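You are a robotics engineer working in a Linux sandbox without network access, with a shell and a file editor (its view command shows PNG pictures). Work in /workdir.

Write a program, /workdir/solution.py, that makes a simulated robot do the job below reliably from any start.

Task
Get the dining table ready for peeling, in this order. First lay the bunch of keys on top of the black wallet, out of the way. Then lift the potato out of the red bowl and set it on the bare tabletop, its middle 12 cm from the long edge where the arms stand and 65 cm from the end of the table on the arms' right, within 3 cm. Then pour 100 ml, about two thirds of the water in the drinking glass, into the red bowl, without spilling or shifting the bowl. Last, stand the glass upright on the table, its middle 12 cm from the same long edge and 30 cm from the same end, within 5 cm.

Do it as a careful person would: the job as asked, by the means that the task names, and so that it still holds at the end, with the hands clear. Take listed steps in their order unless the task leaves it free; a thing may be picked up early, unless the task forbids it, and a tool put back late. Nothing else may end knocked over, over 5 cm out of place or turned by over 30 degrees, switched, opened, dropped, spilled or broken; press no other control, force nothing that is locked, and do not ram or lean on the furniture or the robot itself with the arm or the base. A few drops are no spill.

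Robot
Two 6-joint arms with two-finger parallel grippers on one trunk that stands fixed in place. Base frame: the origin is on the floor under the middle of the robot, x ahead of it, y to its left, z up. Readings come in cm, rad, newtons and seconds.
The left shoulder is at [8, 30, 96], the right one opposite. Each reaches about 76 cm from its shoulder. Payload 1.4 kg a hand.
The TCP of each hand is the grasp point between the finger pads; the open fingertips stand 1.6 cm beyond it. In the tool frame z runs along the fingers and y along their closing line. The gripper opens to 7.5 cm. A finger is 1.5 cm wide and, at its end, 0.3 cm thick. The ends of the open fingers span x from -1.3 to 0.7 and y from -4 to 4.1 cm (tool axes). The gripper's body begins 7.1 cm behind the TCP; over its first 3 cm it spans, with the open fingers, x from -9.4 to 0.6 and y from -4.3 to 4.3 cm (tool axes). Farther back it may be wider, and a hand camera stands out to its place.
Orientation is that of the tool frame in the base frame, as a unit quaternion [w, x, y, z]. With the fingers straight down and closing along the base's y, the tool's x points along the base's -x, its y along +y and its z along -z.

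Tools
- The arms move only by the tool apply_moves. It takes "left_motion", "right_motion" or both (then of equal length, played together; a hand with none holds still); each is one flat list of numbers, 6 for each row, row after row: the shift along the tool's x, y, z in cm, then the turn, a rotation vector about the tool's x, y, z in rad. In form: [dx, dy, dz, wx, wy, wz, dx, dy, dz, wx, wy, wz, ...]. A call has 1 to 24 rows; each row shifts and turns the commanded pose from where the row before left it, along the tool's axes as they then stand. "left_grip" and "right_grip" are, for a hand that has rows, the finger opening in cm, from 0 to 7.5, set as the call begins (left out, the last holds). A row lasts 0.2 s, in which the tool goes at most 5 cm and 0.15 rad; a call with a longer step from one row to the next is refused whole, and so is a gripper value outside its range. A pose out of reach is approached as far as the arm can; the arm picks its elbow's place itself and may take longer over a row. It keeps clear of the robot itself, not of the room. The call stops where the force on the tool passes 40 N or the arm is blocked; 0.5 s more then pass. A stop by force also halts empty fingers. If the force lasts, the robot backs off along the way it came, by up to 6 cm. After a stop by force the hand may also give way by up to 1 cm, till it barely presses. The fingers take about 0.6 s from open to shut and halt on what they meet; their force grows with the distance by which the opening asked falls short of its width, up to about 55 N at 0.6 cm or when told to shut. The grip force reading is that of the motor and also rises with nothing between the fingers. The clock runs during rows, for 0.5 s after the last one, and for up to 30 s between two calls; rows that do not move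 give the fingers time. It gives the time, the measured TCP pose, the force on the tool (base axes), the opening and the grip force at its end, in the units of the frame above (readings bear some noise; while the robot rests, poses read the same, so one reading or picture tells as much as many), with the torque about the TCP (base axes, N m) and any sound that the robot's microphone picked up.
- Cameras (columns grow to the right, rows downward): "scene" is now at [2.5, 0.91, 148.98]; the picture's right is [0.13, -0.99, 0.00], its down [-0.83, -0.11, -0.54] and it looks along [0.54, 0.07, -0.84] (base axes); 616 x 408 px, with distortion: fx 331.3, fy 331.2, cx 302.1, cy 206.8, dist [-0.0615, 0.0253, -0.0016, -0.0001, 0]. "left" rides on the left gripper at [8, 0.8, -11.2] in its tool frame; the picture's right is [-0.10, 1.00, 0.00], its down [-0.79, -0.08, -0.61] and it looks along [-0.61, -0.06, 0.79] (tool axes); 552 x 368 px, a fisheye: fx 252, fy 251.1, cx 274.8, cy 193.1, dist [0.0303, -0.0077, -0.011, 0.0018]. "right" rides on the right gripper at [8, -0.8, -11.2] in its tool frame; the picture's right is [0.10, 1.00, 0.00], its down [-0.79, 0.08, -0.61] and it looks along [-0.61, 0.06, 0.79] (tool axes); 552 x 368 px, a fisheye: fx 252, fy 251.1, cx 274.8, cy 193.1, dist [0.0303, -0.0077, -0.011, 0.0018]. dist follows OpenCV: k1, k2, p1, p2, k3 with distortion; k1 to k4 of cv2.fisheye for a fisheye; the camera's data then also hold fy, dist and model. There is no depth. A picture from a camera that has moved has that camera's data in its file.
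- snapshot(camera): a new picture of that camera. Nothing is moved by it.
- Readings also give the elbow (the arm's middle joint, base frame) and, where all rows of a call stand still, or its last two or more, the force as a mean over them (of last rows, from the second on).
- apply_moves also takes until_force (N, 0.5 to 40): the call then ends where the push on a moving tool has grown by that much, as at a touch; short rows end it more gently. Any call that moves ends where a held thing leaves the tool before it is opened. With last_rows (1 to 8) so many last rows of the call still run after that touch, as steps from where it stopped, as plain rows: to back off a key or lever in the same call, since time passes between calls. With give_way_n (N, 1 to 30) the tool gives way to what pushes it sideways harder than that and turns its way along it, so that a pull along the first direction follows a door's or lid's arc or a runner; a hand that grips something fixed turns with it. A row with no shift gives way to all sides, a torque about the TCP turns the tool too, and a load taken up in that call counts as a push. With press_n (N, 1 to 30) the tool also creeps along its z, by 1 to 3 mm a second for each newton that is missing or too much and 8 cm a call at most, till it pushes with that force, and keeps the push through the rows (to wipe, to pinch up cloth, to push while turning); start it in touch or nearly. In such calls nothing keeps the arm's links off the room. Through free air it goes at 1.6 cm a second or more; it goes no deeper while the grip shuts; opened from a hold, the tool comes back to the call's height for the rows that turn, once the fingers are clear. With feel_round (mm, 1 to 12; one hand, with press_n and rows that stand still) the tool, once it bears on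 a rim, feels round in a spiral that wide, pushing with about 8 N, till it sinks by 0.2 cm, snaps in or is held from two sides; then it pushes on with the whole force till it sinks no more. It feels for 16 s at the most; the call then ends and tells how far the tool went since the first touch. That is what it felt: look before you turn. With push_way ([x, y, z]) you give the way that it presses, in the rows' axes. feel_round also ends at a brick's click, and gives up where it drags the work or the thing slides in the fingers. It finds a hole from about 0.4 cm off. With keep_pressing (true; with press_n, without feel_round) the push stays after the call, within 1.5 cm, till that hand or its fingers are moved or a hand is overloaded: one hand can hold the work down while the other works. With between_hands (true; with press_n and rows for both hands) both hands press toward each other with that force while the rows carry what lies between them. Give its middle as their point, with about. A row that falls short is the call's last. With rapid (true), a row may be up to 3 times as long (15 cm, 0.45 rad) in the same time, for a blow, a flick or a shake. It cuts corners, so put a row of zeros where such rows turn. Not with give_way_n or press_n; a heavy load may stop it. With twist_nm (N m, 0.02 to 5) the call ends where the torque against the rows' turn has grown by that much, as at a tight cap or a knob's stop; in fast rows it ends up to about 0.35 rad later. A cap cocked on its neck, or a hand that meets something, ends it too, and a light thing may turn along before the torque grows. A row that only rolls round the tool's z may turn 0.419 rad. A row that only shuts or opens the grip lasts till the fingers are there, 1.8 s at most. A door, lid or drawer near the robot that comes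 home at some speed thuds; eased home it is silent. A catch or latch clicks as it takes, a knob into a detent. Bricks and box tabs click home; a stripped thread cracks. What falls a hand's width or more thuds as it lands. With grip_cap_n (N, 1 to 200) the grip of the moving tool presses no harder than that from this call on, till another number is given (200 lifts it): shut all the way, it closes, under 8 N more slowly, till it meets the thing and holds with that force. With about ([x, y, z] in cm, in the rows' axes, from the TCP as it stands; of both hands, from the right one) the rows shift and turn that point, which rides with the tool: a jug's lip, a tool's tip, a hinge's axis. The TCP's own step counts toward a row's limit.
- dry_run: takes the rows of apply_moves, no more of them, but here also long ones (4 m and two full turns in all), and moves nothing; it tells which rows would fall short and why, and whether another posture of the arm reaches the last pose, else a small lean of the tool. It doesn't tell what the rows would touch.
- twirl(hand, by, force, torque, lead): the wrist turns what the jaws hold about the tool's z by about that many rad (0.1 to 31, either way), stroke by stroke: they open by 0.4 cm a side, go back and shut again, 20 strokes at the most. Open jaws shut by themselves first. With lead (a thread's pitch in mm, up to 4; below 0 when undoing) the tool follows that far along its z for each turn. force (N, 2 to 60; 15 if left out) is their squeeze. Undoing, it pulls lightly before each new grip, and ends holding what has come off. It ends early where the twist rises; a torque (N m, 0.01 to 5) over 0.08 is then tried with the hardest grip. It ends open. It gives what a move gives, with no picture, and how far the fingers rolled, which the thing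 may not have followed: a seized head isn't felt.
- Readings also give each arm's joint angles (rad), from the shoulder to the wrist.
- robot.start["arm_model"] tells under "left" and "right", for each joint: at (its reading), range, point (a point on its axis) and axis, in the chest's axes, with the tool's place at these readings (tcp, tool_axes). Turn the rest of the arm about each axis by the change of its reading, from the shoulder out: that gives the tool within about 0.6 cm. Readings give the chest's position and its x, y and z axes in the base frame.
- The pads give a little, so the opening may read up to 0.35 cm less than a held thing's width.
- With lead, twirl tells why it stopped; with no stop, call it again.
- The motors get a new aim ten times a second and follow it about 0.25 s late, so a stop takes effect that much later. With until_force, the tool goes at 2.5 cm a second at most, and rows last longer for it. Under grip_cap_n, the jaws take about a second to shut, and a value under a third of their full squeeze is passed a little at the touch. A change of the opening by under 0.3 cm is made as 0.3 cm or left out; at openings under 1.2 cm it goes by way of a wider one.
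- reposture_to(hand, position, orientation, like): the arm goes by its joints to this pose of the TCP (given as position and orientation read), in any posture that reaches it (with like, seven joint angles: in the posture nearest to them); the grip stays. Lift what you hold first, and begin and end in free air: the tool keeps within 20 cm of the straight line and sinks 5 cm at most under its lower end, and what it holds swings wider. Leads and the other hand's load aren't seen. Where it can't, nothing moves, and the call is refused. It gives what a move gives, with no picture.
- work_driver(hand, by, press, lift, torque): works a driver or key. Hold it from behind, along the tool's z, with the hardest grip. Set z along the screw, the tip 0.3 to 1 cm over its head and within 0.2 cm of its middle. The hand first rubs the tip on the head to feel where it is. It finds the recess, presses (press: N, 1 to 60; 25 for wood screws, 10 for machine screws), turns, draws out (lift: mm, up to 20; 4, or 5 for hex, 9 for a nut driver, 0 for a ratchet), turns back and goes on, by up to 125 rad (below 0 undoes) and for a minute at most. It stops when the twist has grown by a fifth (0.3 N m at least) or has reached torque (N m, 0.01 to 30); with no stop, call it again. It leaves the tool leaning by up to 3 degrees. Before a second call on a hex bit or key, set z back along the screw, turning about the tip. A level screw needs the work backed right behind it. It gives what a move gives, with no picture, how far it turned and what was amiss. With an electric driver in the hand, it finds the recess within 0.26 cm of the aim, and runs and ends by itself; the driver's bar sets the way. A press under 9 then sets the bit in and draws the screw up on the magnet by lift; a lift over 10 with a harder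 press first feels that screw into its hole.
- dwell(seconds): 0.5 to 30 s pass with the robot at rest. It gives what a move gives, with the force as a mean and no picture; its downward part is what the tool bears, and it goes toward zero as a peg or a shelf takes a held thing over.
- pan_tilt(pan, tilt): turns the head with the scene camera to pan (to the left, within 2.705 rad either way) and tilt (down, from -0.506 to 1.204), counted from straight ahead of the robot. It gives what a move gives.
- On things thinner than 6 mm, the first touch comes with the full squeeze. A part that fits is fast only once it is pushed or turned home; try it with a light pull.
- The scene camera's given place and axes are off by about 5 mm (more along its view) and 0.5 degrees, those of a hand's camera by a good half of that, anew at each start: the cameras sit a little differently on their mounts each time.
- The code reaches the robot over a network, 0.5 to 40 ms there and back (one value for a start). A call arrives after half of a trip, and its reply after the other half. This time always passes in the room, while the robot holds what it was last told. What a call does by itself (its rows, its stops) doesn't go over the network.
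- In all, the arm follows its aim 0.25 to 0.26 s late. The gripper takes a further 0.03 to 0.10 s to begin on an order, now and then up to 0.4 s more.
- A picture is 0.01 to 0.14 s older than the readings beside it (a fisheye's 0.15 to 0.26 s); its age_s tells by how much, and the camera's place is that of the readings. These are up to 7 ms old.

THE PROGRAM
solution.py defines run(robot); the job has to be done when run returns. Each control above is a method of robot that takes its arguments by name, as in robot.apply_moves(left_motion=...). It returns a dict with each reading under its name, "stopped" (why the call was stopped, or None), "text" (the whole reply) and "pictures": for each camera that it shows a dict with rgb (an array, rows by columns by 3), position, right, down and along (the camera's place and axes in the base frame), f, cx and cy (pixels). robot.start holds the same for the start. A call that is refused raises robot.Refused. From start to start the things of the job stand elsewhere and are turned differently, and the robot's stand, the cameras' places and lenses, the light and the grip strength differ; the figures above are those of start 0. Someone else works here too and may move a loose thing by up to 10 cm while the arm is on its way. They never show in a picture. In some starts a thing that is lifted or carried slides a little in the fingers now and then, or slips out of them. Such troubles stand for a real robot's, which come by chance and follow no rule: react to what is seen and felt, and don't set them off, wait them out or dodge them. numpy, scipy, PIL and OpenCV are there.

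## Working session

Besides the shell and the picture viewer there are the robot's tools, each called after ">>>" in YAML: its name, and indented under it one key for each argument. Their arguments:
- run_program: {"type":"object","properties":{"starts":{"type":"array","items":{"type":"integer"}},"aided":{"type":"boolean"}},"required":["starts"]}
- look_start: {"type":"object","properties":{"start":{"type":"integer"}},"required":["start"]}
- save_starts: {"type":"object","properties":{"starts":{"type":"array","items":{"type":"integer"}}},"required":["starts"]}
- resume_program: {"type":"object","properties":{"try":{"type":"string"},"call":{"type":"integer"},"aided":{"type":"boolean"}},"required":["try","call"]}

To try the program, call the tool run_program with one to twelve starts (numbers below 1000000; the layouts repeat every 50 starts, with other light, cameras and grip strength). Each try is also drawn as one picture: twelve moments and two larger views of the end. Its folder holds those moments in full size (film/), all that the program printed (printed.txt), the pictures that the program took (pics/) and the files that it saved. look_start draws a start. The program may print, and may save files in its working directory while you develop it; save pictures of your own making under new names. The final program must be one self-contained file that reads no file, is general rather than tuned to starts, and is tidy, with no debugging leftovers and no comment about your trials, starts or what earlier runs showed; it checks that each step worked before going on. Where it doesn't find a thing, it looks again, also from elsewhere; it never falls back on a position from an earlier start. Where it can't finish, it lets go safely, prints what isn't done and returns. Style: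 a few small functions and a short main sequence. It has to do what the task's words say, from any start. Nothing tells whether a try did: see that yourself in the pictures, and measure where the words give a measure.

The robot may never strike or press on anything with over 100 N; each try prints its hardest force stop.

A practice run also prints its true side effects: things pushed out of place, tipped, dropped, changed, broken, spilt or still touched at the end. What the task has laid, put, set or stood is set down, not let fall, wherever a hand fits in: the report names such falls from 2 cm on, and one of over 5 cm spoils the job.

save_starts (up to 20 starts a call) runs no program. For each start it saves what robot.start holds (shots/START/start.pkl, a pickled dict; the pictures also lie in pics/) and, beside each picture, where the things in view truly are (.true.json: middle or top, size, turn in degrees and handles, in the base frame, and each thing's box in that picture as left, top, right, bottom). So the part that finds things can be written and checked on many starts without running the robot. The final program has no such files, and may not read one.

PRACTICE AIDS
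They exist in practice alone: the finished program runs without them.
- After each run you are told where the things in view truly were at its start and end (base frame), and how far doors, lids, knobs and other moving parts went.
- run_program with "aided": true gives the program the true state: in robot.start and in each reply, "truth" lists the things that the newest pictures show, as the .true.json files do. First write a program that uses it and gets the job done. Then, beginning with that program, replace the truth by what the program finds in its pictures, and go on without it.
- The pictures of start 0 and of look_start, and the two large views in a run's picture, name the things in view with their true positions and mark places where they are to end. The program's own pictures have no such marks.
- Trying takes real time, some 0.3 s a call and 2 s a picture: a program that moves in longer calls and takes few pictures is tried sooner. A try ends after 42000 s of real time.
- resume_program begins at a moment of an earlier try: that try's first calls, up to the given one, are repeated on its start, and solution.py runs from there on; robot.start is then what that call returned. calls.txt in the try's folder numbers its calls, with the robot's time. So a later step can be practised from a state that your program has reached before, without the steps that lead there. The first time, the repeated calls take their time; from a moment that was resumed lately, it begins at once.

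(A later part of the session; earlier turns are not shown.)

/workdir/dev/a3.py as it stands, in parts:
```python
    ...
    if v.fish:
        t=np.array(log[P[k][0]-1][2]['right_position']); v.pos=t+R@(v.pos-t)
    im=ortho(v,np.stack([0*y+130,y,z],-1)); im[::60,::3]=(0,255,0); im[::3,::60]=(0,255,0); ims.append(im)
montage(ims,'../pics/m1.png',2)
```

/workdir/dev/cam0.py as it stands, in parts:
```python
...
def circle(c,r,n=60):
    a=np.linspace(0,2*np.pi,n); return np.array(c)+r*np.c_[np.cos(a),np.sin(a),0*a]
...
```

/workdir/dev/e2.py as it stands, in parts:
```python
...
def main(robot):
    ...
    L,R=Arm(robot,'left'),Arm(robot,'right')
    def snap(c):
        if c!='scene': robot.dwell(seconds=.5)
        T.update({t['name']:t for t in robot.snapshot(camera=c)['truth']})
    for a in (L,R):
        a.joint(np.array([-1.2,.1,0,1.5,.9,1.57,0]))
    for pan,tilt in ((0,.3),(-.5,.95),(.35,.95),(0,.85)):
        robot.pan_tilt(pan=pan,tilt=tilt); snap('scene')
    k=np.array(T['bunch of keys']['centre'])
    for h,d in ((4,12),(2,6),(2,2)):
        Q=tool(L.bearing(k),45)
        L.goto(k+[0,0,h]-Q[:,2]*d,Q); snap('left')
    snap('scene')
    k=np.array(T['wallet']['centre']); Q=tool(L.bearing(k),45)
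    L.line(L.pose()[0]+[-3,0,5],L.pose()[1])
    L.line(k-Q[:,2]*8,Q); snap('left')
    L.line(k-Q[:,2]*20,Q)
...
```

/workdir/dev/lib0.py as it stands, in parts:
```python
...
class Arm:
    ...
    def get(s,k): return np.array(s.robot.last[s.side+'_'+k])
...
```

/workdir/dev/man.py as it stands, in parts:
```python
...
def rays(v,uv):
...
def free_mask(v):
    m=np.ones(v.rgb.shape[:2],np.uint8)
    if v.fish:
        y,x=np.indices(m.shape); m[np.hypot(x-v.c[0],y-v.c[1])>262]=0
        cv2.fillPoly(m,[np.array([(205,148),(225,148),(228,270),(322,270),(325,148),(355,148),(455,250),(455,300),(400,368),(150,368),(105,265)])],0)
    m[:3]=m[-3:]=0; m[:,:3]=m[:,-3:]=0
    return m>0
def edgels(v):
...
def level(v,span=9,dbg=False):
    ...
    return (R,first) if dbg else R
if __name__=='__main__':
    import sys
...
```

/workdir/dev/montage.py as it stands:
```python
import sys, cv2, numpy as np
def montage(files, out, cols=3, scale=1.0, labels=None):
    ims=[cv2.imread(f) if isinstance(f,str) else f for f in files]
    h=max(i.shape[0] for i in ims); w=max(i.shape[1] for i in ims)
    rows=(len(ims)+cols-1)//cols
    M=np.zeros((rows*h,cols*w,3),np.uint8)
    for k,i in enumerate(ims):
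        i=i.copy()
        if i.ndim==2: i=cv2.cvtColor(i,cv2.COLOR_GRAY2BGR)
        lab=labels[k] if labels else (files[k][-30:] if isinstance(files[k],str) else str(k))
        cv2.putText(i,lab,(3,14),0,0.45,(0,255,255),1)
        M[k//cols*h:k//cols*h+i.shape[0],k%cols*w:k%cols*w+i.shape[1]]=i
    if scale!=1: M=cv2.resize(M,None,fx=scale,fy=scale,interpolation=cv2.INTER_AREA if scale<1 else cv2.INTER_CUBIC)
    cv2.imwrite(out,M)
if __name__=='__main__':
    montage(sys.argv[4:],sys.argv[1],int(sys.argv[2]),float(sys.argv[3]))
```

View /workdir/pics/m1.png

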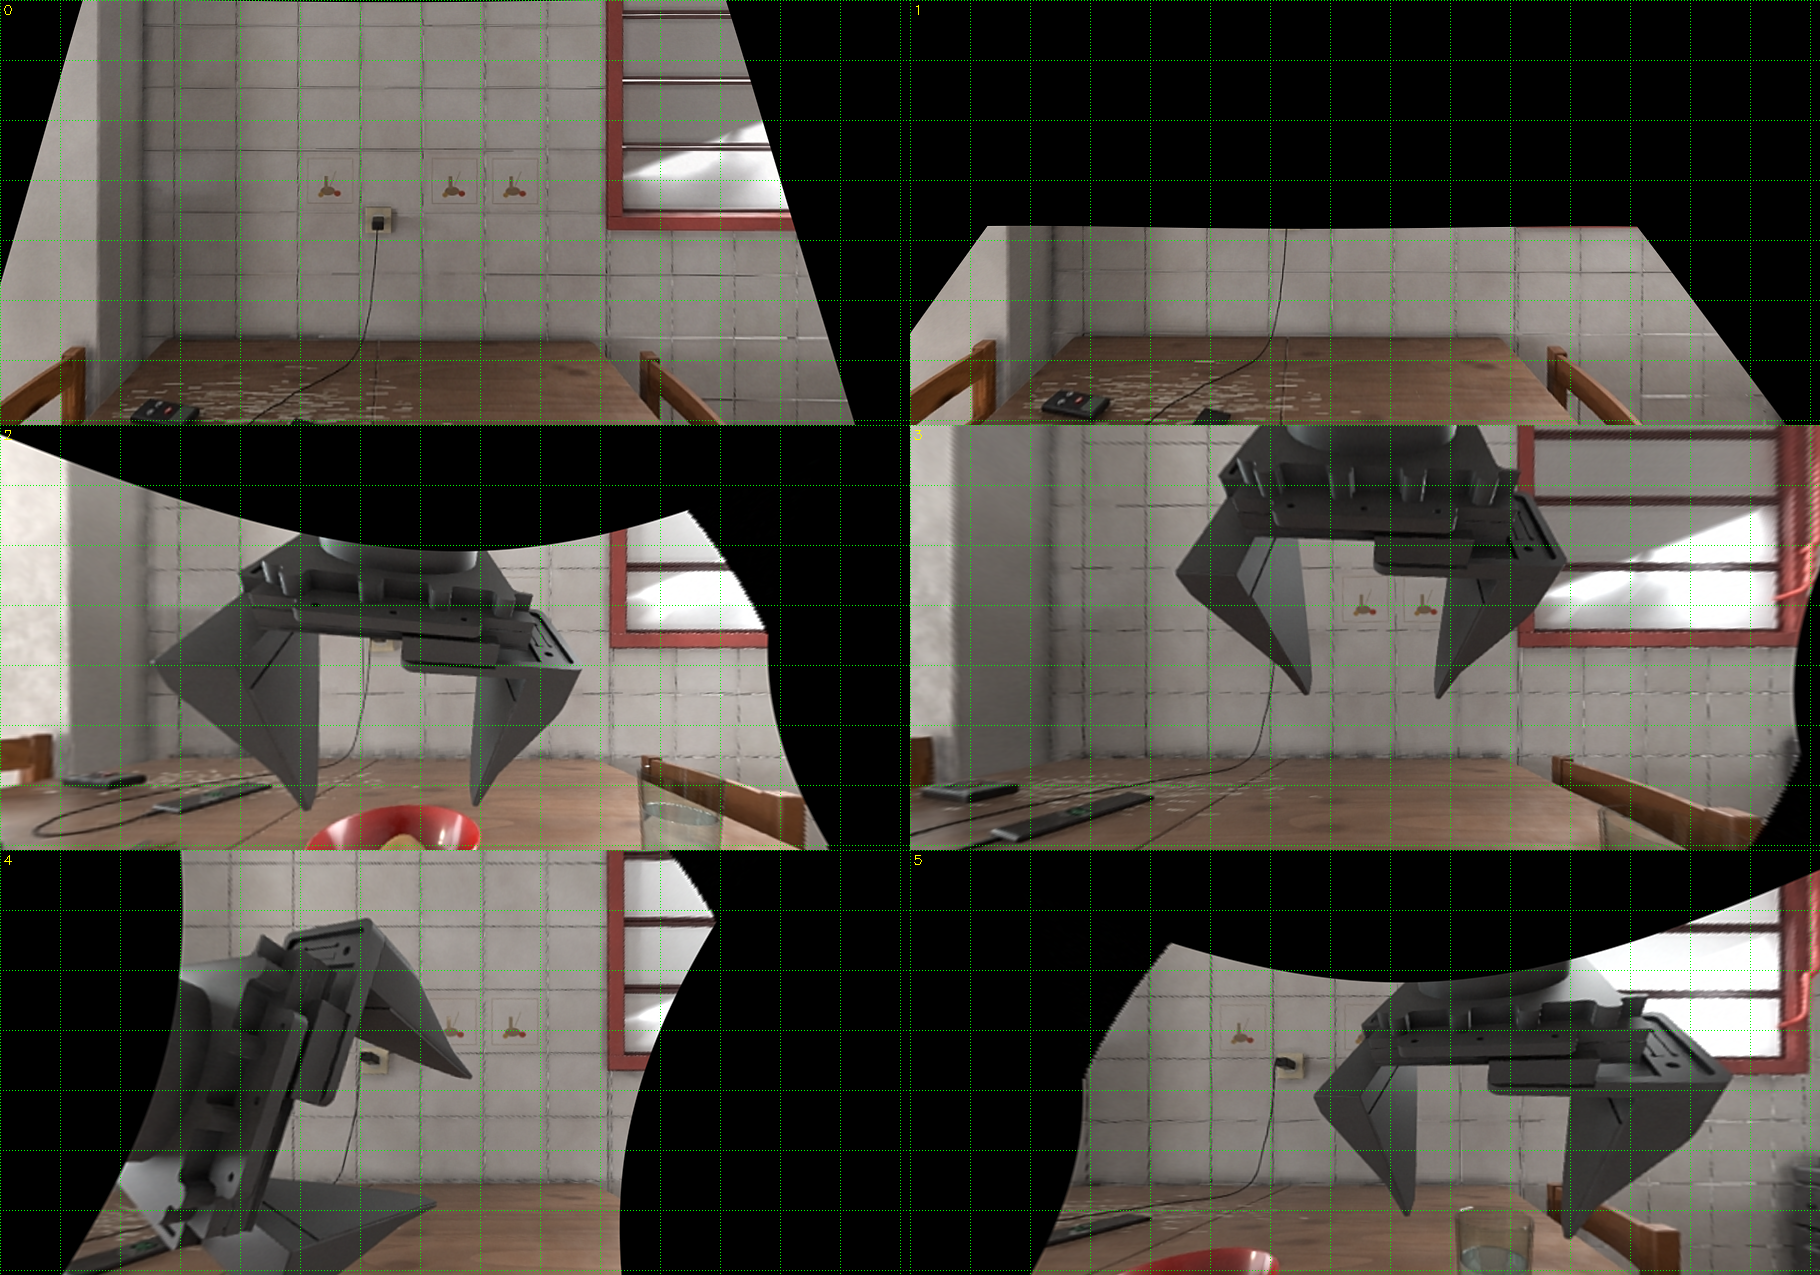

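```bash
cd /workdir/dev; cat > p1_see.py <<'E'
"""Keys onto the wallet, potato onto the table, 100 ml into the bowl, glass back down.

Lengths are in cm, in the base frame. The head camera finds the table and the things on it.
Each hand camera is matched against the table's edges and the wall behind it, which tells
where the hand truly is, and then guides the fingers over the last stretch.
"""
import cv2
import numpy as np
from scipy import ndimage
from scipy.optimize import brentq, least_squares
from scipy.spatial.transform import Rotation

TOP = 79.0                                  # height of the tabletop
TABLE_DEPTH, TABLE_LENGTH, TABLE_THICK = 82.0, 140.0, 3.4
WALL_GAP = 1.5                              # from the table's far edge to the wall
UP = np.array([0.0, 0.0, 1.0])


class Failed(Exception):
    """A step cannot be finished."""


# ---------------------------------------------------------------- geometry and search

def turn(vector):
    return Rotation.from_rotvec(vector).as_matrix()


def turn_of(matrix):
    return Rotation.from_matrix(matrix).as_rotvec()


def norm(v):
    return np.linalg.norm(v, axis=-1)


def xyz(x, y, z):
    return np.stack(np.broadcast_arrays(x, y, z), -1).astype(float)


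def grid(*axes):
    return np.stack(np.meshgrid(*axes, indexing="ij"), -1).reshape(-1, len(axes)).astype(float)


def best_of(score, candidates):
    """The candidate (a row) with the highest score."""
    parts = np.array_split(candidates, len(candidates) // 400 + 1)
    return candidates[np.concatenate([score(part) for part in parts]).argmax()]


def climb(score, guess, spread, rounds=16, count=160):
    """Maximise a vectorised score near a guess by the cross-entropy method."""
    random = np.random.default_rng(0)
    mean, cov = np.array(guess, float), np.diag(np.square(spread))
    for _ in range(rounds):
        tries = random.multivariate_normal(mean, cov, count)
        steps = tries[np.argsort(-score(tries))[:count // 8]] - mean
        mean, cov = mean + steps.mean(0), 0.3 * cov + 0.7 * steps.T @ steps / len(steps)
    return mean, float(score(mean[None])[0])


# ---------------------------------------------------------------- pictures

def blur(image, sigma):
    return cv2.GaussianBlur(image, (0, 0), sigma)


def sample(image, pixels):
    """Bilinear look-up at any array of (column, row); zero outside the image."""
    flat = pixels.astype(np.float32).reshape(len(pixels), -1, 2)
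    return cv2.remap(image, flat, None, cv2.INTER_LINEAR).reshape(pixels.shape[:-1] + image.shape[2:])


class View:
    """A picture with its lens and its camera's place."""

    def __init__(self, picture):
        self.rgb = picture["rgb"].astype(np.float32)
        self.place = np.array(picture["position"], float)
        self.axes = turn(turn_of(np.transpose([picture[k] for k in ("right", "down", "along")])))
        self.focal = np.float32([picture["f"], picture.get("fy", picture["f"])])
        self.centre = np.float32([picture["cx"], picture["cy"]])
        self.dist = np.float32(picture.get("dist", np.zeros(5)))
        self.fisheye = picture.get("model") == "fisheye"
        self.clear = np.zeros(self.rgb.shape[:2], np.uint8)
        self.clear[3:-3, 3:-3] = 1
        if self.fisheye:
            rows, columns = np.indices(self.clear.shape)
            self.clear[np.hypot(columns - self.centre[0], rows - self.centre[1]) > 1.05 * self.focal[0]] = 0

    def pixels(self, local):
        x, y, z = np.moveaxis(local.astype(np.float32), -1, 0)
        k = self.dist
        if self.fisheye:
            r = np.sqrt(x * x + y * y) + 1e-6
            angle = np.arctan2(r, z)
            a2 = np.minimum(angle * angle, 2)
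            scale = angle * (1 + a2 * (k[0] + a2 * (k[1] + a2 * (k[2] + a2 * k[3])))) / r
            u, v = x * scale, y * scale
        else:
            x, y = x / np.maximum(z, 1), y / np.maximum(z, 1)
            r2 = np.minimum(x * x + y * y, 3)
            scale = 1 + r2 * (k[0] + r2 * (k[1] + r2 * k[4]))
            u = x * scale + 2 * k[2] * x * y + k[3] * (r2 + 2 * x * x)
            v = y * scale + 2 * k[3] * x * y + k[2] * (r2 + 2 * y * y)
        return np.stack([u * self.focal[0] + self.centre[0], v * self.focal[1] + self.centre[1]], -1)

    def project(self, points):
        return self.pixels((points - self.place) @ self.axes)

    def project_moved(self, points, moves, pivot):
        """Pixels of the points for each move (turn about the pivot, shift) of the camera."""
        turns = turn(moves[:, :3])
        places = pivot + turns @ (self.place - pivot) + moves[:, 3:]
        local = np.float32(points.reshape(-1, 3) - places[:, None]) @ np.float32(turns @ self.axes)
        return self.pixels(local).reshape((len(moves),) + points.shape[:-1] + (2,))

    def move(self, move, pivot):
        self.place = pivot + turn(move[:3]) @ (self.place - pivot) + move[3:]
        self.axes = turn(move[:3]) @ self.axes

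    def slopes(self, sigma):
        """Brightness gradient, squashed so that faint and strong edges count alike."""
        light = blur(np.log(self.rgb.mean(2) + 15), sigma)
        slope = np.dstack(np.gradient(light)[::-1])
        size = norm(slope)
        return slope * (self.clear / (size + 3 * np.median(size[self.clear > 0])))[..., None]


def across(slopes, ends):
    """Gradient across and along short strokes, given by the pixels of their two ends."""
    way = ends[..., 1, :] - ends[..., 0, :]
    dx, dy = np.moveaxis(way, -1, 0) / (np.sqrt(way[..., 0] ** 2 + way[..., 1] ** 2) + 1e-6)
    gx, gy = np.moveaxis(sample(slopes, ends[..., 0, :] + way / 2), -1, 0)
    return gx * dy - gy * dx, gx * dx + gy * dy


def strokes(line):
    return np.stack([line[..., :-1, :], line[..., 1:, :]], -2)


# ---------------------------------------------------------------- the table and the wall

class Table:
    """The tabletop's place, and the landmarks on it and behind it."""

    def __init__(self, view):
        self.corner, self.axes, self.wall = np.array([0, 0, TOP]), np.eye(3), np.zeros((0, 2, 3))
        edges = np.concatenate([self.edges(), self.line((0, 8), (0, TABLE_LENGTH - 8), -TABLE_THICK)])

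        def score(moves, slopes):
            square, along = across(slopes, view.project_moved(edges, moves, view.place))
            doubt = np.square(moves / [0.007, 0.007, 0.02, np.inf, np.inf, 0.6]).sum(1)
            return (abs(square) - abs(along)).mean(1) - 0.003 * doubt

        coarse, fine = view.slopes(2.0), view.slopes(1.0)
        shifts = grid([0], [0], [0], -np.arange(30, 75), np.arange(40, 100), [0])
        move = best_of(lambda m: score(m, coarse), shifts)
        move, self.quality = climb(lambda m: score(m, fine), move, [0.005] * 3 + [0.6] * 3, 30)
        self.axes = turn(-move[2] * UP)
        self.corner = view.place - self.axes @ (view.place + move[3:])
        self.corner[2] = TOP
        self.head_turn = view.axes.T @ self.axes @ turn(move[:3]) @ view.axes
        self.head_rise = move[5]

    def at(self, from_edge, from_end, above=0.0):
        return self.corner + xyz(from_edge, from_end, above) @ self.axes.T

    def line(self, start, end, above=0.0):
        return strokes(np.linspace(self.at(*start, above), self.at(*end, above), 51))

    def edges(self):
        """The outline, short of its round corners, and both sides of the joint in the middle."""
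        deep, long = TABLE_DEPTH, TABLE_LENGTH
        return np.concatenate([self.line((0, 8), (0, long - 8)), self.line((deep, 2), (deep, long - 2)),
                               self.line((8, 0), (deep, 0)), self.line((8, long), (deep, long))]
                              + [self.line((0, long / 2 + side), (60, long / 2 + side)) for side in (-0.2, 0.2)])

    def learn_wall(self, view):
        """Keep the wall's level and upright edges as strokes, each dark on the same side."""
        slopes, found = view.slopes(1.0), []
        spots = self.at(TABLE_DEPTH + WALL_GAP, np.arange(-70, TABLE_LENGTH, 0.2)[:, None], np.arange(4, 110, 0.2))
        for points, way in ((spots, self.axes[:, 1]), (spots.swapaxes(0, 1), UP)):
            ends = points[::3, :, None] + np.outer([-0.5, 0.5], way)
            step = ndimage.uniform_filter1d(across(slopes, view.project(ends))[0], 15, axis=0)[::8]
            peak = (abs(step) == ndimage.maximum_filter1d(abs(step), 5, axis=1)) & (abs(step) > 0.33)
            chosen = ends[::8][peak]
            found.append(np.where(step[peak][:, None, None] > 0, chosen, chosen[:, ::-1]))
        self.wall = np.concatenate(found)

    def register(self, view, pivot, guess, reach):
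        """The move of a hand camera that lays the landmarks onto its picture, and how well."""
        marks = np.concatenate([self.wall, self.edges()])
        signed = np.arange(len(marks)) < len(self.wall)
        near = cv2.dilate(view.clear, np.ones((21, 21), np.uint8))
        shown = sample(near, view.project_moved(marks[:, 0], guess[None], pivot))[0] > 0
        marks, signed = marks[shown], signed[shown]

        def score(moves, slopes, every=1):
            square, along = across(slopes, view.project_moved(marks[::every], moves, pivot))
            fit = np.where(signed[::every], square, 2 * (abs(square) - abs(along)))
            return fit.mean(1) - 0.002 * np.square(moves[:, 3:] - guess[3:]).sum(1)

        coarse, fine = view.slopes(2.0), view.slopes(1.1)
        angles = np.radians(np.arange(-reach, reach + 0.1, 1.0))
        move = best_of(lambda m: score(m, coarse, 3), guess + grid(angles, angles, angles, [0], [0], [0]))
        return climb(lambda m: score(m, fine), move, [0.007] * 3 + [0.5] * 3, 24, 120)
E
cat > ld.py <<'E'
import pickle,numpy as np,cv2,time,sys,glob,os
from montage import montage
np.set_printoptions(precision=2,suppress=True,linewidth=190)
def load(run):
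    "list of dicts: cam, pic, state (last readings), truth"
    log=pickle.load(open(f'/workdir/runs/{run}/log.pkl','rb')); out=[]; T={}
    for i,(n,k,o) in enumerate(log):
        if 'left_position' in o: st=o
        T=dict(T); T.update({t['name']:t for t in o.get('truth') or []})
        for c,p in o.get('pictures',{}).items(): out.append(dict(call=i,cam=c,pic=p,state=st,truth=T))
    return out
def dots(im,uv,col=(0,255,0),S=1,r=10):
    for u in np.reshape(uv,(-1,2)):
        if np.all(np.abs(u)<5000): cv2.circle(im,tuple(np.round(((u+.5)*S-.5)*16).astype(int)),r,col,-1,cv2.LINE_AA,4)
def bgr(v): return v.rgb[...,::-1].astype(np.uint8).copy()
R4=[f'004_start{s}' for s in (1,2,3,4,5,6,7,8,9,10,12,13)]
E
cat > a4.py <<'E'
from ld import *; from p1_see import *
import man,cam0
res=[]
for run in R4:
    P=load(run); t=time.time(); v=View(P[6]['pic']); T=Table(v); tr=np.array(P[6]['truth']['dining table']['top'])-[41,70,0]
    off=T.at(12,60)-tr-[12,60,0]
    print(run,'off',off,'yaw',np.degrees(turn_of(T.axes))[2].round(2),np.degrees(turn_of(v.axes@T.head_turn@v.axes.T)),round(T.head_rise,2),round(T.quality,2),'manh',np.degrees(turn_of(man.level(cam0.View(P[6]['pic'])))),round(time.time()-t,1))
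    v=View(P[3]['pic']); v.axes=v.axes@T.head_turn; v.place[2]+=T.head_rise; T.learn_wall(v); print(len(T.wall))
    g={}
    for k,p in enumerate(P):
        if k<7 or p['cam']=='scene': continue
        v=View(p['pic']); cv2.fillPoly(v.clear,[np.array([(205,148),(225,148),(228,270),(322,270),(325,148),(355,148),(455,250),(455,300),(400,368),(150,368),(105,265)])],0)
        tcp=np.array(p['state'][p['cam']+'_position']); t=time.time()
        m,q=T.register(v,tcp,g.get(p['cam'],np.zeros(6)),3 if p['cam'] in g else 10); g[p['cam']]=m*[1,1,1,0,0,0]
        true_tcp=(tcp+m[3:]-T.corner)@T.axes+tr; w=np.degrees(turn_of(T.axes.T@turn(m[:3])))
        res.append((run,k,p['cam'],w,true_tcp-tcp,p['state'][p['cam']+'_joint angles']))
        if run in R4[:6:2]+R4[5:6]: print('  ',k,p['cam'],w,true_tcp-tcp,round(q,2),round(time.time()-t,1),'manh',np.degrees(turn_of(man.level(cam0.View(p['pic'])))))
pickle.dump(res,open('reg.pkl','wb'))
E
python3 a4.py
```

```text
004_start1 off [-0.54  0.54  0.  ] yaw -0.08 [ 0.1  -0.03  0.  ] 0.08 0.46 manh [ 0.   -0.52  0.16] 0.6
853
   7 left [ 3.92 -4.42  0.03] [0.19 0.07 0.28] 0.39 0.2 manh [ 1.15  0.44 -2.52]
   8 left [ 2.1  -4.75  1.58] [1.47 0.6  0.01] 0.32 0.1 manh [ 1.02  0.88 -2.47]
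   9 left [ 2.33  1.23 -2.87] [0.19 1.94 1.8 ] 0.22 0.1 manh [ 1.1   0.79 -2.53]
   11 left [ 0.34  0.63 -2.51] [-0.87 -1.03 -0.01] 0.36 0.1 manh [ 0.16  1.08 -2.84]
   12 right [ 3.79 -2.84 -0.57] [ 0.04 -1.04  1.36] 0.5 0.2 manh [ 3.58 -3.69 -1.4 ]
   13 right [ 6.62 -1.95  2.57] [ 0.8  -1.57  0.44] 0.34 0.1 manh [ 2.31 -5.07 -5.87]
   14 right [ 3.28 -2.8   0.45] [-0.93 -0.54  1.9 ] 0.35 0.2 manh [ 3.28 -3.4   0.32]
   15 right [ 3.95 -3.8   0.45] [-0.59 -0.49  1.05] 0.41 0.2 manh [ 3.6 -4.1  0.5]
   16 right [ 4.   -4.52  0.61] [-0.9   0.11  0.31] 0.34 0.1 manh [ 3.47 -4.44  0.87]
   19 right [ 4.13 -5.1  -0.24] [-0.05 -2.26  0.59] 0.33 0.2 manh [ 2.92 -4.16 -0.96]
   20 right [ 1.37 -5.19  1.53] [ 1.69 -3.5  -0.78] 0.31 0.2 manh [ 2.62 -4.15 -0.56]
   21 right [ 0.6  -5.41  5.13] [-0.   -1.37  0.29] 0.32 0.2 manh [ 2.49 -3.98 -0.26]
004_start2 off [0.27 0.48 0.  ] yaw -0.17 [ 0.12 -0.14  0.  ] 0.78 0.52 manh [-0.08 -0.06  0.3 ] 0.5
890
004_start3 off [0.15 1.52 0.  ] yaw 0.25 [ 0.14  0.42 -0.  ] 0.74 0.51 manh [ 0.   -0.16 -0.3 ] 0.5
996
   7 left [ 0.12 -2.09  0.24] [ 0.6  -0.68  0.51] 0.38 0.3 manh [ 0.08 -1.48 -0.  ]
   8 left [ 0.24 -2.    0.34] [ 0.48 -0.67  0.53] 0.42 0.1 manh [ 0.31 -1.38 -0.32]
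   9 left [ 0.06 -1.89  0.4 ] [ 0.19 -0.77  0.51] 0.4 0.1 manh [ 0.3  -1.48 -0.22]
   11 left [ 0.38 -1.67  0.22] [-0.03 -0.54  0.86] 0.39 0.1 manh [-1.13 -1.97  2.42]
   12 right [ 1.41  4.58 -0.49] [-0.57 -0.38 -0.83] 0.4 0.3 manh [ 1.3   4.46 -1.21]
   13 right [ 1.18  4.68 -0.56] [-0.31 -0.97 -1.05] 0.42 0.1 manh [ 2.47  3.46 -3.74]
   14 right [1.85 4.53 0.27] [ 0.2   0.15 -1.48] 0.36 0.2 manh [1.69 4.61 0.36]
   15 right [0.68 4.42 1.21] [-0.5  -1.44 -1.51] 0.39 0.2 manh [0.71 3.84 0.61]
   16 right [0.03 4.02 1.27] [ 0.84 -0.93 -1.39] 0.41 0.2 manh [-0.08  3.6   1.16]
   19 right [4.31 5.21 3.38] [ 0.19 -0.82 -0.86] 0.27 0.1 manh [ 3.47  3.68 -0.9 ]
   20 right [6.65 0.47 6.42] [ 0.44 -0.7  -0.19] 0.24 0.2 manh [ 3.48  3.56 -0.22]
   21 right [9.63 0.7  8.99] [-0.54 -2.16  0.39] 0.14 0.2 manh [ 3.55  3.67 -0.01]
004_start4 off [-0.58  0.76  0.  ] yaw 0.66 [ 0.08  0.15 -0.  ] 0.49 0.47 manh [ 0.   -0.54 -0.7 ] 0.5
904
004_start5 off [-1.26 -1.48  0.  ] yaw 0.16 [-0.41  0.29 -0.  ] -0.7 0.45 manh [-0.   -0.22 -0.08] 0.5
918
   7 left [ 2.4  -0.59  1.68] [-0.1   1.62  0.77] 0.33 0.3 manh [ 1.    2.56 -1.56]
   8 left [ 2.96 -0.1   0.8 ] [-1.44  2.31  0.81] 0.35 0.1 manh [ 1.05  2.69 -1.48]
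   9 left [ 1.04  2.35 -1.45] [ 1.07  1.72 -0.55] 0.38 0.1 manh [ 1.16  2.22 -1.36]
   11 left [ 1.41 -0.89  2.  ] [ 0.39  1.54 -0.2 ] 0.24 0.1 manh [ 0.93  1.99 -1.54]
   12 right [ 2.42  1.7  -1.22] [ 0.87  0.62 -0.58] 0.32 0.3 manh [ 2.22  2.46 -1.22]
   13 right [ 1.03  3.54 -2.85] [-0.13  2.06 -0.43] 0.31 0.1 manh [ 2.24  2.44 -1.4 ]
   14 right [2.22 2.82 0.3 ] [-1.41  0.57 -0.69] 0.31 0.2 manh [2.61 2.17 0.53]
   15 right [ 2.63  1.83 -0.54] [-0.54  1.33 -1.43] 0.3 0.2 manh [2.23 1.77 0.35]
   16 right [1.76 1.73 0.37] [-1.19  0.45 -1.69] 0.31 0.1 manh [1.78 1.34 0.79]
   19 right [ 2.73  1.63 -0.74] [-0.58  0.69 -0.07] 0.32 0.1 manh [ 3.08  1.45 -1.31]
   20 right [ 1.97  2.03 -2.41] [ 1.14  1.74 -0.59] 0.21 0.2 manh [ 3.22  1.21 -0.22]
   21 right [2.94 1.36 0.5 ] [ 1.37  1.1  -0.42] 0.24 0.2 manh [ 3.41  1.41 -0.06]
004_start6 off [-0.69  1.7   0.  ] yaw 0.27 [-0.2   0.44 -0.  ] -0.12 0.46 manh [-0.3  0.2 -0.3] 0.5
824
   7 left [ 6.04  3.06 -5.21] [-0.57 -1.97 -1.08] 0.29 0.2 manh [ 5.92  2.26 -7.16]
   8 left [ 6.45  3.16 -3.95] [-0.01 -2.36 -1.4 ] 0.28 0.1 manh [ 5.98  2.3  -7.1 ]
   9 left [ 6.51  3.38 -0.78] [ 0.5  -2.59 -1.25] 0.26 0.1 manh [ 6.01  3.06 -6.73]
   11 left [7.01 2.4  1.39] [ 0.54 -2.42 -0.13] 0.26 0.1 manh [ 4.47  4.18 -6.93]
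   12 right [ 4.14  1.77 -4.39] [ 0.39 -0.58 -0.01] 0.35 0.3 manh [ 3.61  2.15 -4.71]
   13 right [ 4.22  1.98 -4.38] [-0.12 -1.12  0.03] 0.42 0.1 manh [ 4.53  1.19 -7.36]
   14 right [ 5.4   2.36 -3.44] [-0.43  0.09 -0.64] 0.45 0.2 manh [ 5.43  2.12 -3.39]
   15 right [ 5.2   0.72 -2.62] [-0.45 -0.41 -0.98] 0.44 0.2 manh [ 5.1   0.37 -2.65]
   16 right [ 5.07  0.34 -1.6 ] [-0.84 -0.39 -0.96] 0.33 0.1 manh [ 5.   -0.4  -1.36]
   19 right [ 6.52  2.34 -3.61] [-0.25 -1.38  0.36] 0.29 0.1 manh [ 4.47  0.24 -5.05]
   20 right [ 5.03 -0.06 -3.67] [ 0.   -0.7  -1.01] 0.34 0.1 manh [ 5.46 -0.43 -3.55]
   21 right [ 5.35 -0.63 -2.9 ] [ 0.54 -1.6  -1.23] 0.29 0.2 manh [ 5.85 -0.39 -4.06]
004_start7 off [0.34 1.24 0.  ] yaw -0.25 [ 0.1  -0.21  0.  ] 0.79 0.46 manh [-0.   -0.52  0.14] 0.5
938
004_start8 off [0.21 0.53 0.  ] yaw 0.07 [ 0.21 -0.32 -0.  ] 0.73 0.5 manh [ 0.3  -0.58 -0.  ] 0.5
851
004_start9 off [0.01 0.95 0.  ] yaw 0.21 [ 0.71  0.25 -0.  ] 0.68 0.48 manh [ 0.4  0.4 -0.3] 0.5
1027
004_start10 off [-0.55  1.16  0.  ] yaw 0.08 [ 0.28  0.24 -0.  ] 0.22 0.53 manh [-0.08  0.04 -0.16] 0.5
1025
004_start12 off [-0.26 -0.73  0.  ] yaw 0.46 [-0.04  0.65 -0.  ] 0.41 0.41 manh [ 0.62  0.44 -0.  ] 0.5
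762
004_start13 off [-1.17  1.04  0.  ] yaw 0.05 [ 0.06  0.16 -0.  ] -0.21 0.51 manh [ 0.    0.12 -0.16] 0.5
945
```

```bash
cd /workdir/dev; cat > a5.py <<'E'
from ld import *; from p1_see import *
import man,cam0
ims=[]
for run,ks in (('004_start1',(7,21)),('004_start6',(8,19))):
    P=load(run); v=View(P[6]['pic']); T=Table(v)
    v=View(P[3]['pic']); v.axes=v.axes@T.head_turn; v.place[2]+=T.head_rise; T.learn_wall(v)
    M=np.concatenate([T.wall,T.edges()]).mean(1)
    im=bgr(v); dots(im,v.project(M)); ims.append(im)
    for k in ks:
        p=P[k]; v=View(p['pic']); tcp=np.array(p['state'][p['cam']+'_position'])
        m=np.r_[turn_of(man.level(cam0.View(p['pic']))),0,0,0]; v.move(m,tcp)
        im=bgr(v); dots(im,v.project(M)); ims.append(im)
    sl=v.slopes(1.1)
montage(ims,'../pics/m1.png',3)
E
python3 a5.py
```

```text
(no output)
```

View /workdir/pics/m1.png

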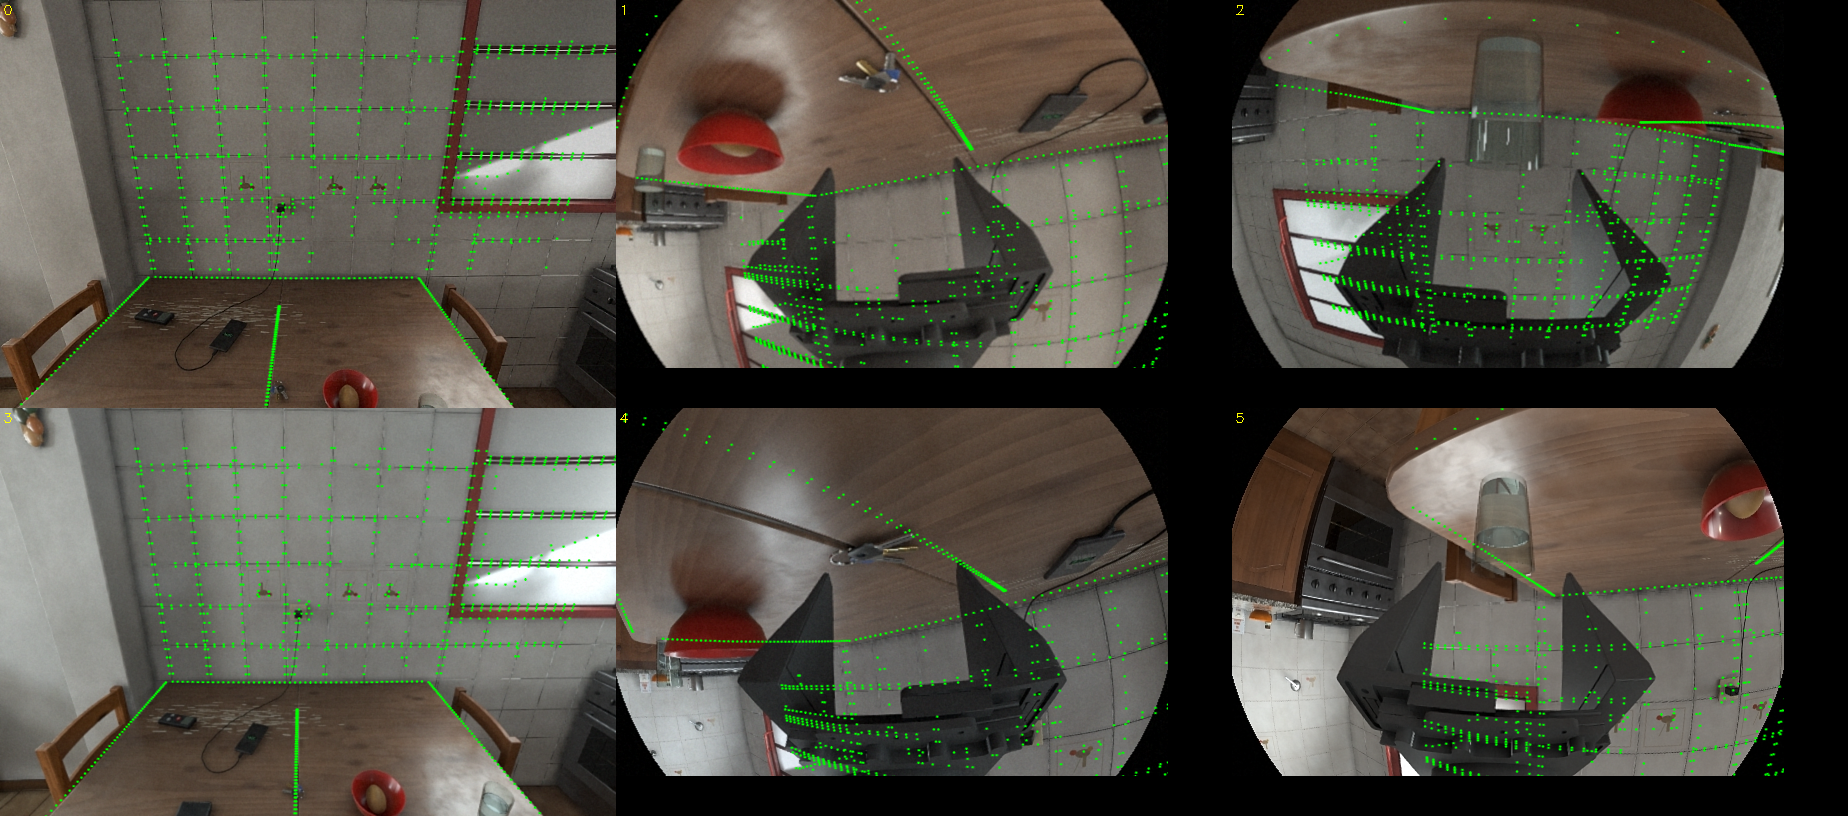

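```bash
cd /workdir/dev; cat > a6.py <<'E'
from ld import *; from man import *
ims=[]
for run,k in (('004_start1',13),('004_start3',11),('004_start6',11),('004_start6',19)):
    p=load(run)[k]; v=View(p['pic']); R,tabs=level(v,dbg=True); d,N,w,uv=edgels(v)
    im=v.rgb[...,::-1].copy()//2; M=N@R.T
    for a,col in enumerate(((0,0,255),(0,255,0),(255,128,0))):
        s=np.abs(M[:,a])<.15; u=np.round(uv[s]).astype(int); im[u[:,1],u[:,0]]=np.outer(w[s]/3,col)
    ims.append(im)
    print([ (t.min().round(),t.max().round()) for t in tabs])
    ims.append(np.hstack([cv2.resize(((t-t.min())/np.ptp(t)*255).astype(np.uint8),(180,180),interpolation=0) for t in tabs]))
montage(ims[0::2]+ims[1::2],'../pics/m1.png',4,.85)
E
python3 a6.py
```

```text
[(np.float64(103.0), np.float64(336.0)), (np.float64(126.0), np.float64(339.0)), (np.float64(143.0), np.float64(330.0))]
[(np.float64(77.0), np.float64(290.0)), (np.float64(163.0), np.float64(472.0)), (np.float64(133.0), np.float64(233.0))]
[(np.float64(91.0), np.float64(227.0)), (np.float64(144.0), np.float64(572.0)), (np.float64(103.0), np.float64(335.0))]
[(np.float64(130.0), np.float64(424.0)), (np.float64(109.0), np.float64(321.0)), (np.float64(161.0), np.float64(459.0))]
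```

View /workdir/pics/m1.png

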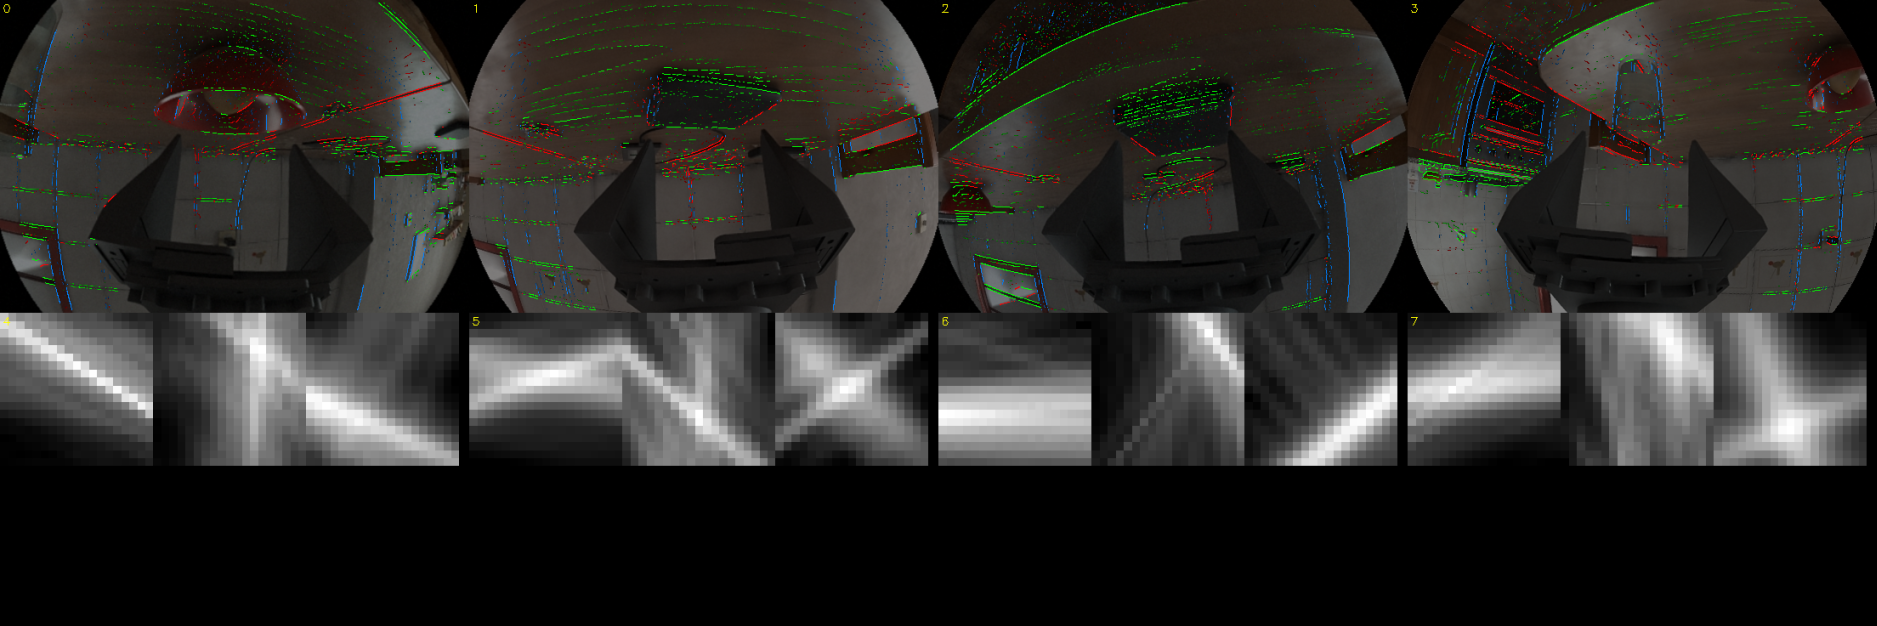

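```bash
cd /workdir/dev; cat > man2.py <<'E'
from ld import *; from man import rays,free_mask,ndi,Rot; import cam0
def mask_things(v,truth,ok):
    ok=ok.astype(np.uint8)
    for n,r,h in (('glass',4.5,12),('bowl',8.5,7),('wallet',8,3),('bunch of keys',5,1)):
        c=truth[n]['centre']; pts=np.vstack([cam0.circle((c[0],c[1],z),r,16) for z in (78,79+h)])
        u=v.project(pts); X=(pts-v.pos)@v.R
        if (X[:,2]>0).mean()>.5: cv2.fillConvexPoly(ok,cv2.convexHull(u[X[:,2]>0].astype(np.int32)),0)
    return ok>0
def edgels(v,truth,lum='sqrt',pc=40,cap=3,sig=1.1,mask=True):
    g=v.rgb.astype(np.float32).mean(2); g=np.log(g+20) if lum=='log' else np.sqrt(g+20) if lum=='sqrt' else g
    gy,gx=np.gradient(cv2.GaussianBlur(g,(0,0),sig)); mag=np.hypot(gx,gy)
    ok=free_mask(v)
    if mask: ok=mask_things(v,truth,ok)
    thr=np.percentile(mag[ok],pc)
    y,x=np.nonzero(ok&(mag>thr)); m=mag[y,x]; n=np.c_[gx[y,x],gy[y,x]]/m[:,None]
    a,b=[ndi.map_coordinates(mag,[y+s*n[:,1],x+s*n[:,0]],order=1) for s in (-1,1)]
    k=(m>a)&(m>b); uv=(np.c_[x,y]+n*(.5*(a-b)/(a+b-2*m-1e-9))[:,None])[k]; n=n[k]
    d=rays(v,uv); N=np.cross(d,rays(v,uv+n[:,::-1]*[1,-1])); N/=np.linalg.norm(N,axis=1,keepdims=True)
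    return d,N,np.minimum(m[k]/thr/cap,1),uv
def level(E,power=2,root=.5,span=10):
    d,N,w,uv=E; R=np.eye(3)
    for step,n,tol in ((1.25,8,.3),(.4,4,.25),(.1,4,.25)):
        g=np.radians(step)*np.arange(-n,n+1); tot=0; D=d@R.T; M=N@R.T
        binw=np.radians(max(.14,step*.25)); nb=int(2*np.pi/binw)+200
        U,V=[x.ravel()[:,None] for x in np.meshgrid(g,g,indexing='ij')]
        for a in range(3):
            b,c=(a+1)%3,(a+2)%3
            s2=1-D[:,a]**2
            k=(np.abs(M[:,a])<tol*np.sqrt(s2))&(s2>.1); F=D[k]; s2=s2[k]
            phi=np.arctan2(F[:,c],F[:,b]); pol=(M[k,c]*F[:,b]-M[k,b]*F[:,c])>0
            base=(phi+np.pi)/binw+100+pol*nb; jb=-F[:,a]*F[:,b]/s2/binw; jc=-F[:,a]*F[:,c]/s2/binw
            x=np.clip(base+U*jb+V*jc,0,2*nb-2)+np.arange(len(U))[:,None]*2*nb; x0=x.astype(int); fr=x-x0; L=2*nb*len(U)
            h=(np.bincount(x0.ravel(),(w[k]*(1-fr)).ravel(),L)+np.bincount(x0.ravel()+1,(w[k]*fr).ravel(),L)).reshape(len(U),-1).astype(np.float32)
            h=cv2.GaussianBlur(h,(7,1),1)-cv2.blur(h,(15,1))
            S=((np.maximum(h,0)**power).sum(1)**root).reshape(len(g),-1)
            tot=tot+np.moveaxis(S[None],[0,1,2],[a,b,c])
        R=Rot.from_rotvec(g[list(np.unravel_index(tot.argmax(),tot.shape))]).as_matrix()@R
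    return np.degrees(Rot.from_matrix(R).as_rotvec())
if __name__=='__main__':
    PP=[load(r) for r in R4]; pairs=[(7,8),(8,9),(8,11),(12,13),(19,20),(20,21)]; ks=sorted({k for p in pairs for k in p})
    V=[dict(e=dict(lum='log',pc=65,mask=False)),dict(e=dict(mask=False)),dict(),dict(l=dict(power=1.5)),dict(l=dict(power=1.5,root=1)),dict(l=dict(root=1)),dict(e=dict(cap=2,pc=30)),dict(e=dict(cap=5)),dict(e=dict(lum='lin')),dict(e=dict(sig=.8)),dict(e=dict(mask=False,cap=2),l=dict(power=1.3))]
    for var in V[int(sys.argv[1])::2]:
        t=time.time()
        W=[{k:level(edgels(cam0.View(P[k]['pic']),P[k]['truth'],**var.get('e',{})),**var.get('l',{})) for k in ks} for P in PP]
        D=np.array([[np.linalg.norm(w[a]-w[b]) for a,b in pairs] for w in W])
        print(var,'med',np.median(D,0),'max',D.max(0),round(time.time()-t),flush=True)
E
python3 man2.py 0 > o0 & python3 man2.py 1 > o1; wait; cat o0 o1
```

```text
{'e': {'lum': 'log', 'pc': 65, 'mask': False}} med [0.33 0.33 1.52 0.62 0.65 0.43] max [0.85 0.68 4.33 3.52 1.19 0.66] 14
{} med [0.37 0.38 1.55 0.62 0.55 0.48] max [0.94 1.02 6.53 4.82 1.36 0.9 ] 15
{'l': {'power': 1.5, 'root': 1}} med [0.4  0.43 1.63 1.17 0.57 0.48] max [1.14 3.44 4.35 4.36 1.46 1.12] 20
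{'e': {'cap': 2, 'pc': 30}} med [0.47 0.7  1.56 0.62 0.75 0.5 ] max [0.99 4.04 6.53 5.36 1.67 1.02] 16
{'e': {'lum': 'lin'}} med [0.4  0.53 1.53 0.8  0.53 0.49] max [0.91 0.94 6.48 4.97 1.41 1.03] 16
{'e': {'mask': False, 'cap': 2}, 'l': {'power': 1.3}} med [0.4  0.35 1.53 3.52 0.64 0.39] max [1.36 1.02 4.34 4.59 1.44 1.04] 22
{'e': {'mask': False}} med [0.3  0.5  1.57 3.03 0.72 0.43] max [1.16 1.35 4.44 5.97 1.37 0.65] 18
{'l': {'power': 1.5}} med [0.33 0.43 1.47 1.16 0.59 0.48] max [1.16 3.84 6.48 4.13 1.46 1.2 ] 19
{'l': {'root': 1}} med [0.4  0.31 1.62 0.6  0.62 0.46] max [0.94 0.92 6.53 5.41 1.36 0.9 ] 14
{'e': {'cap': 5}} med [0.41 0.34 1.4  0.53 0.6  0.47] max [0.63 0.97 6.48 4.85 1.53 0.93] 15
{'e': {'sig': 0.8}} med [0.43 0.33 1.57 0.86 0.69 0.47] max [0.64 0.89 6.07 4.81 1.29 0.95] 17
```

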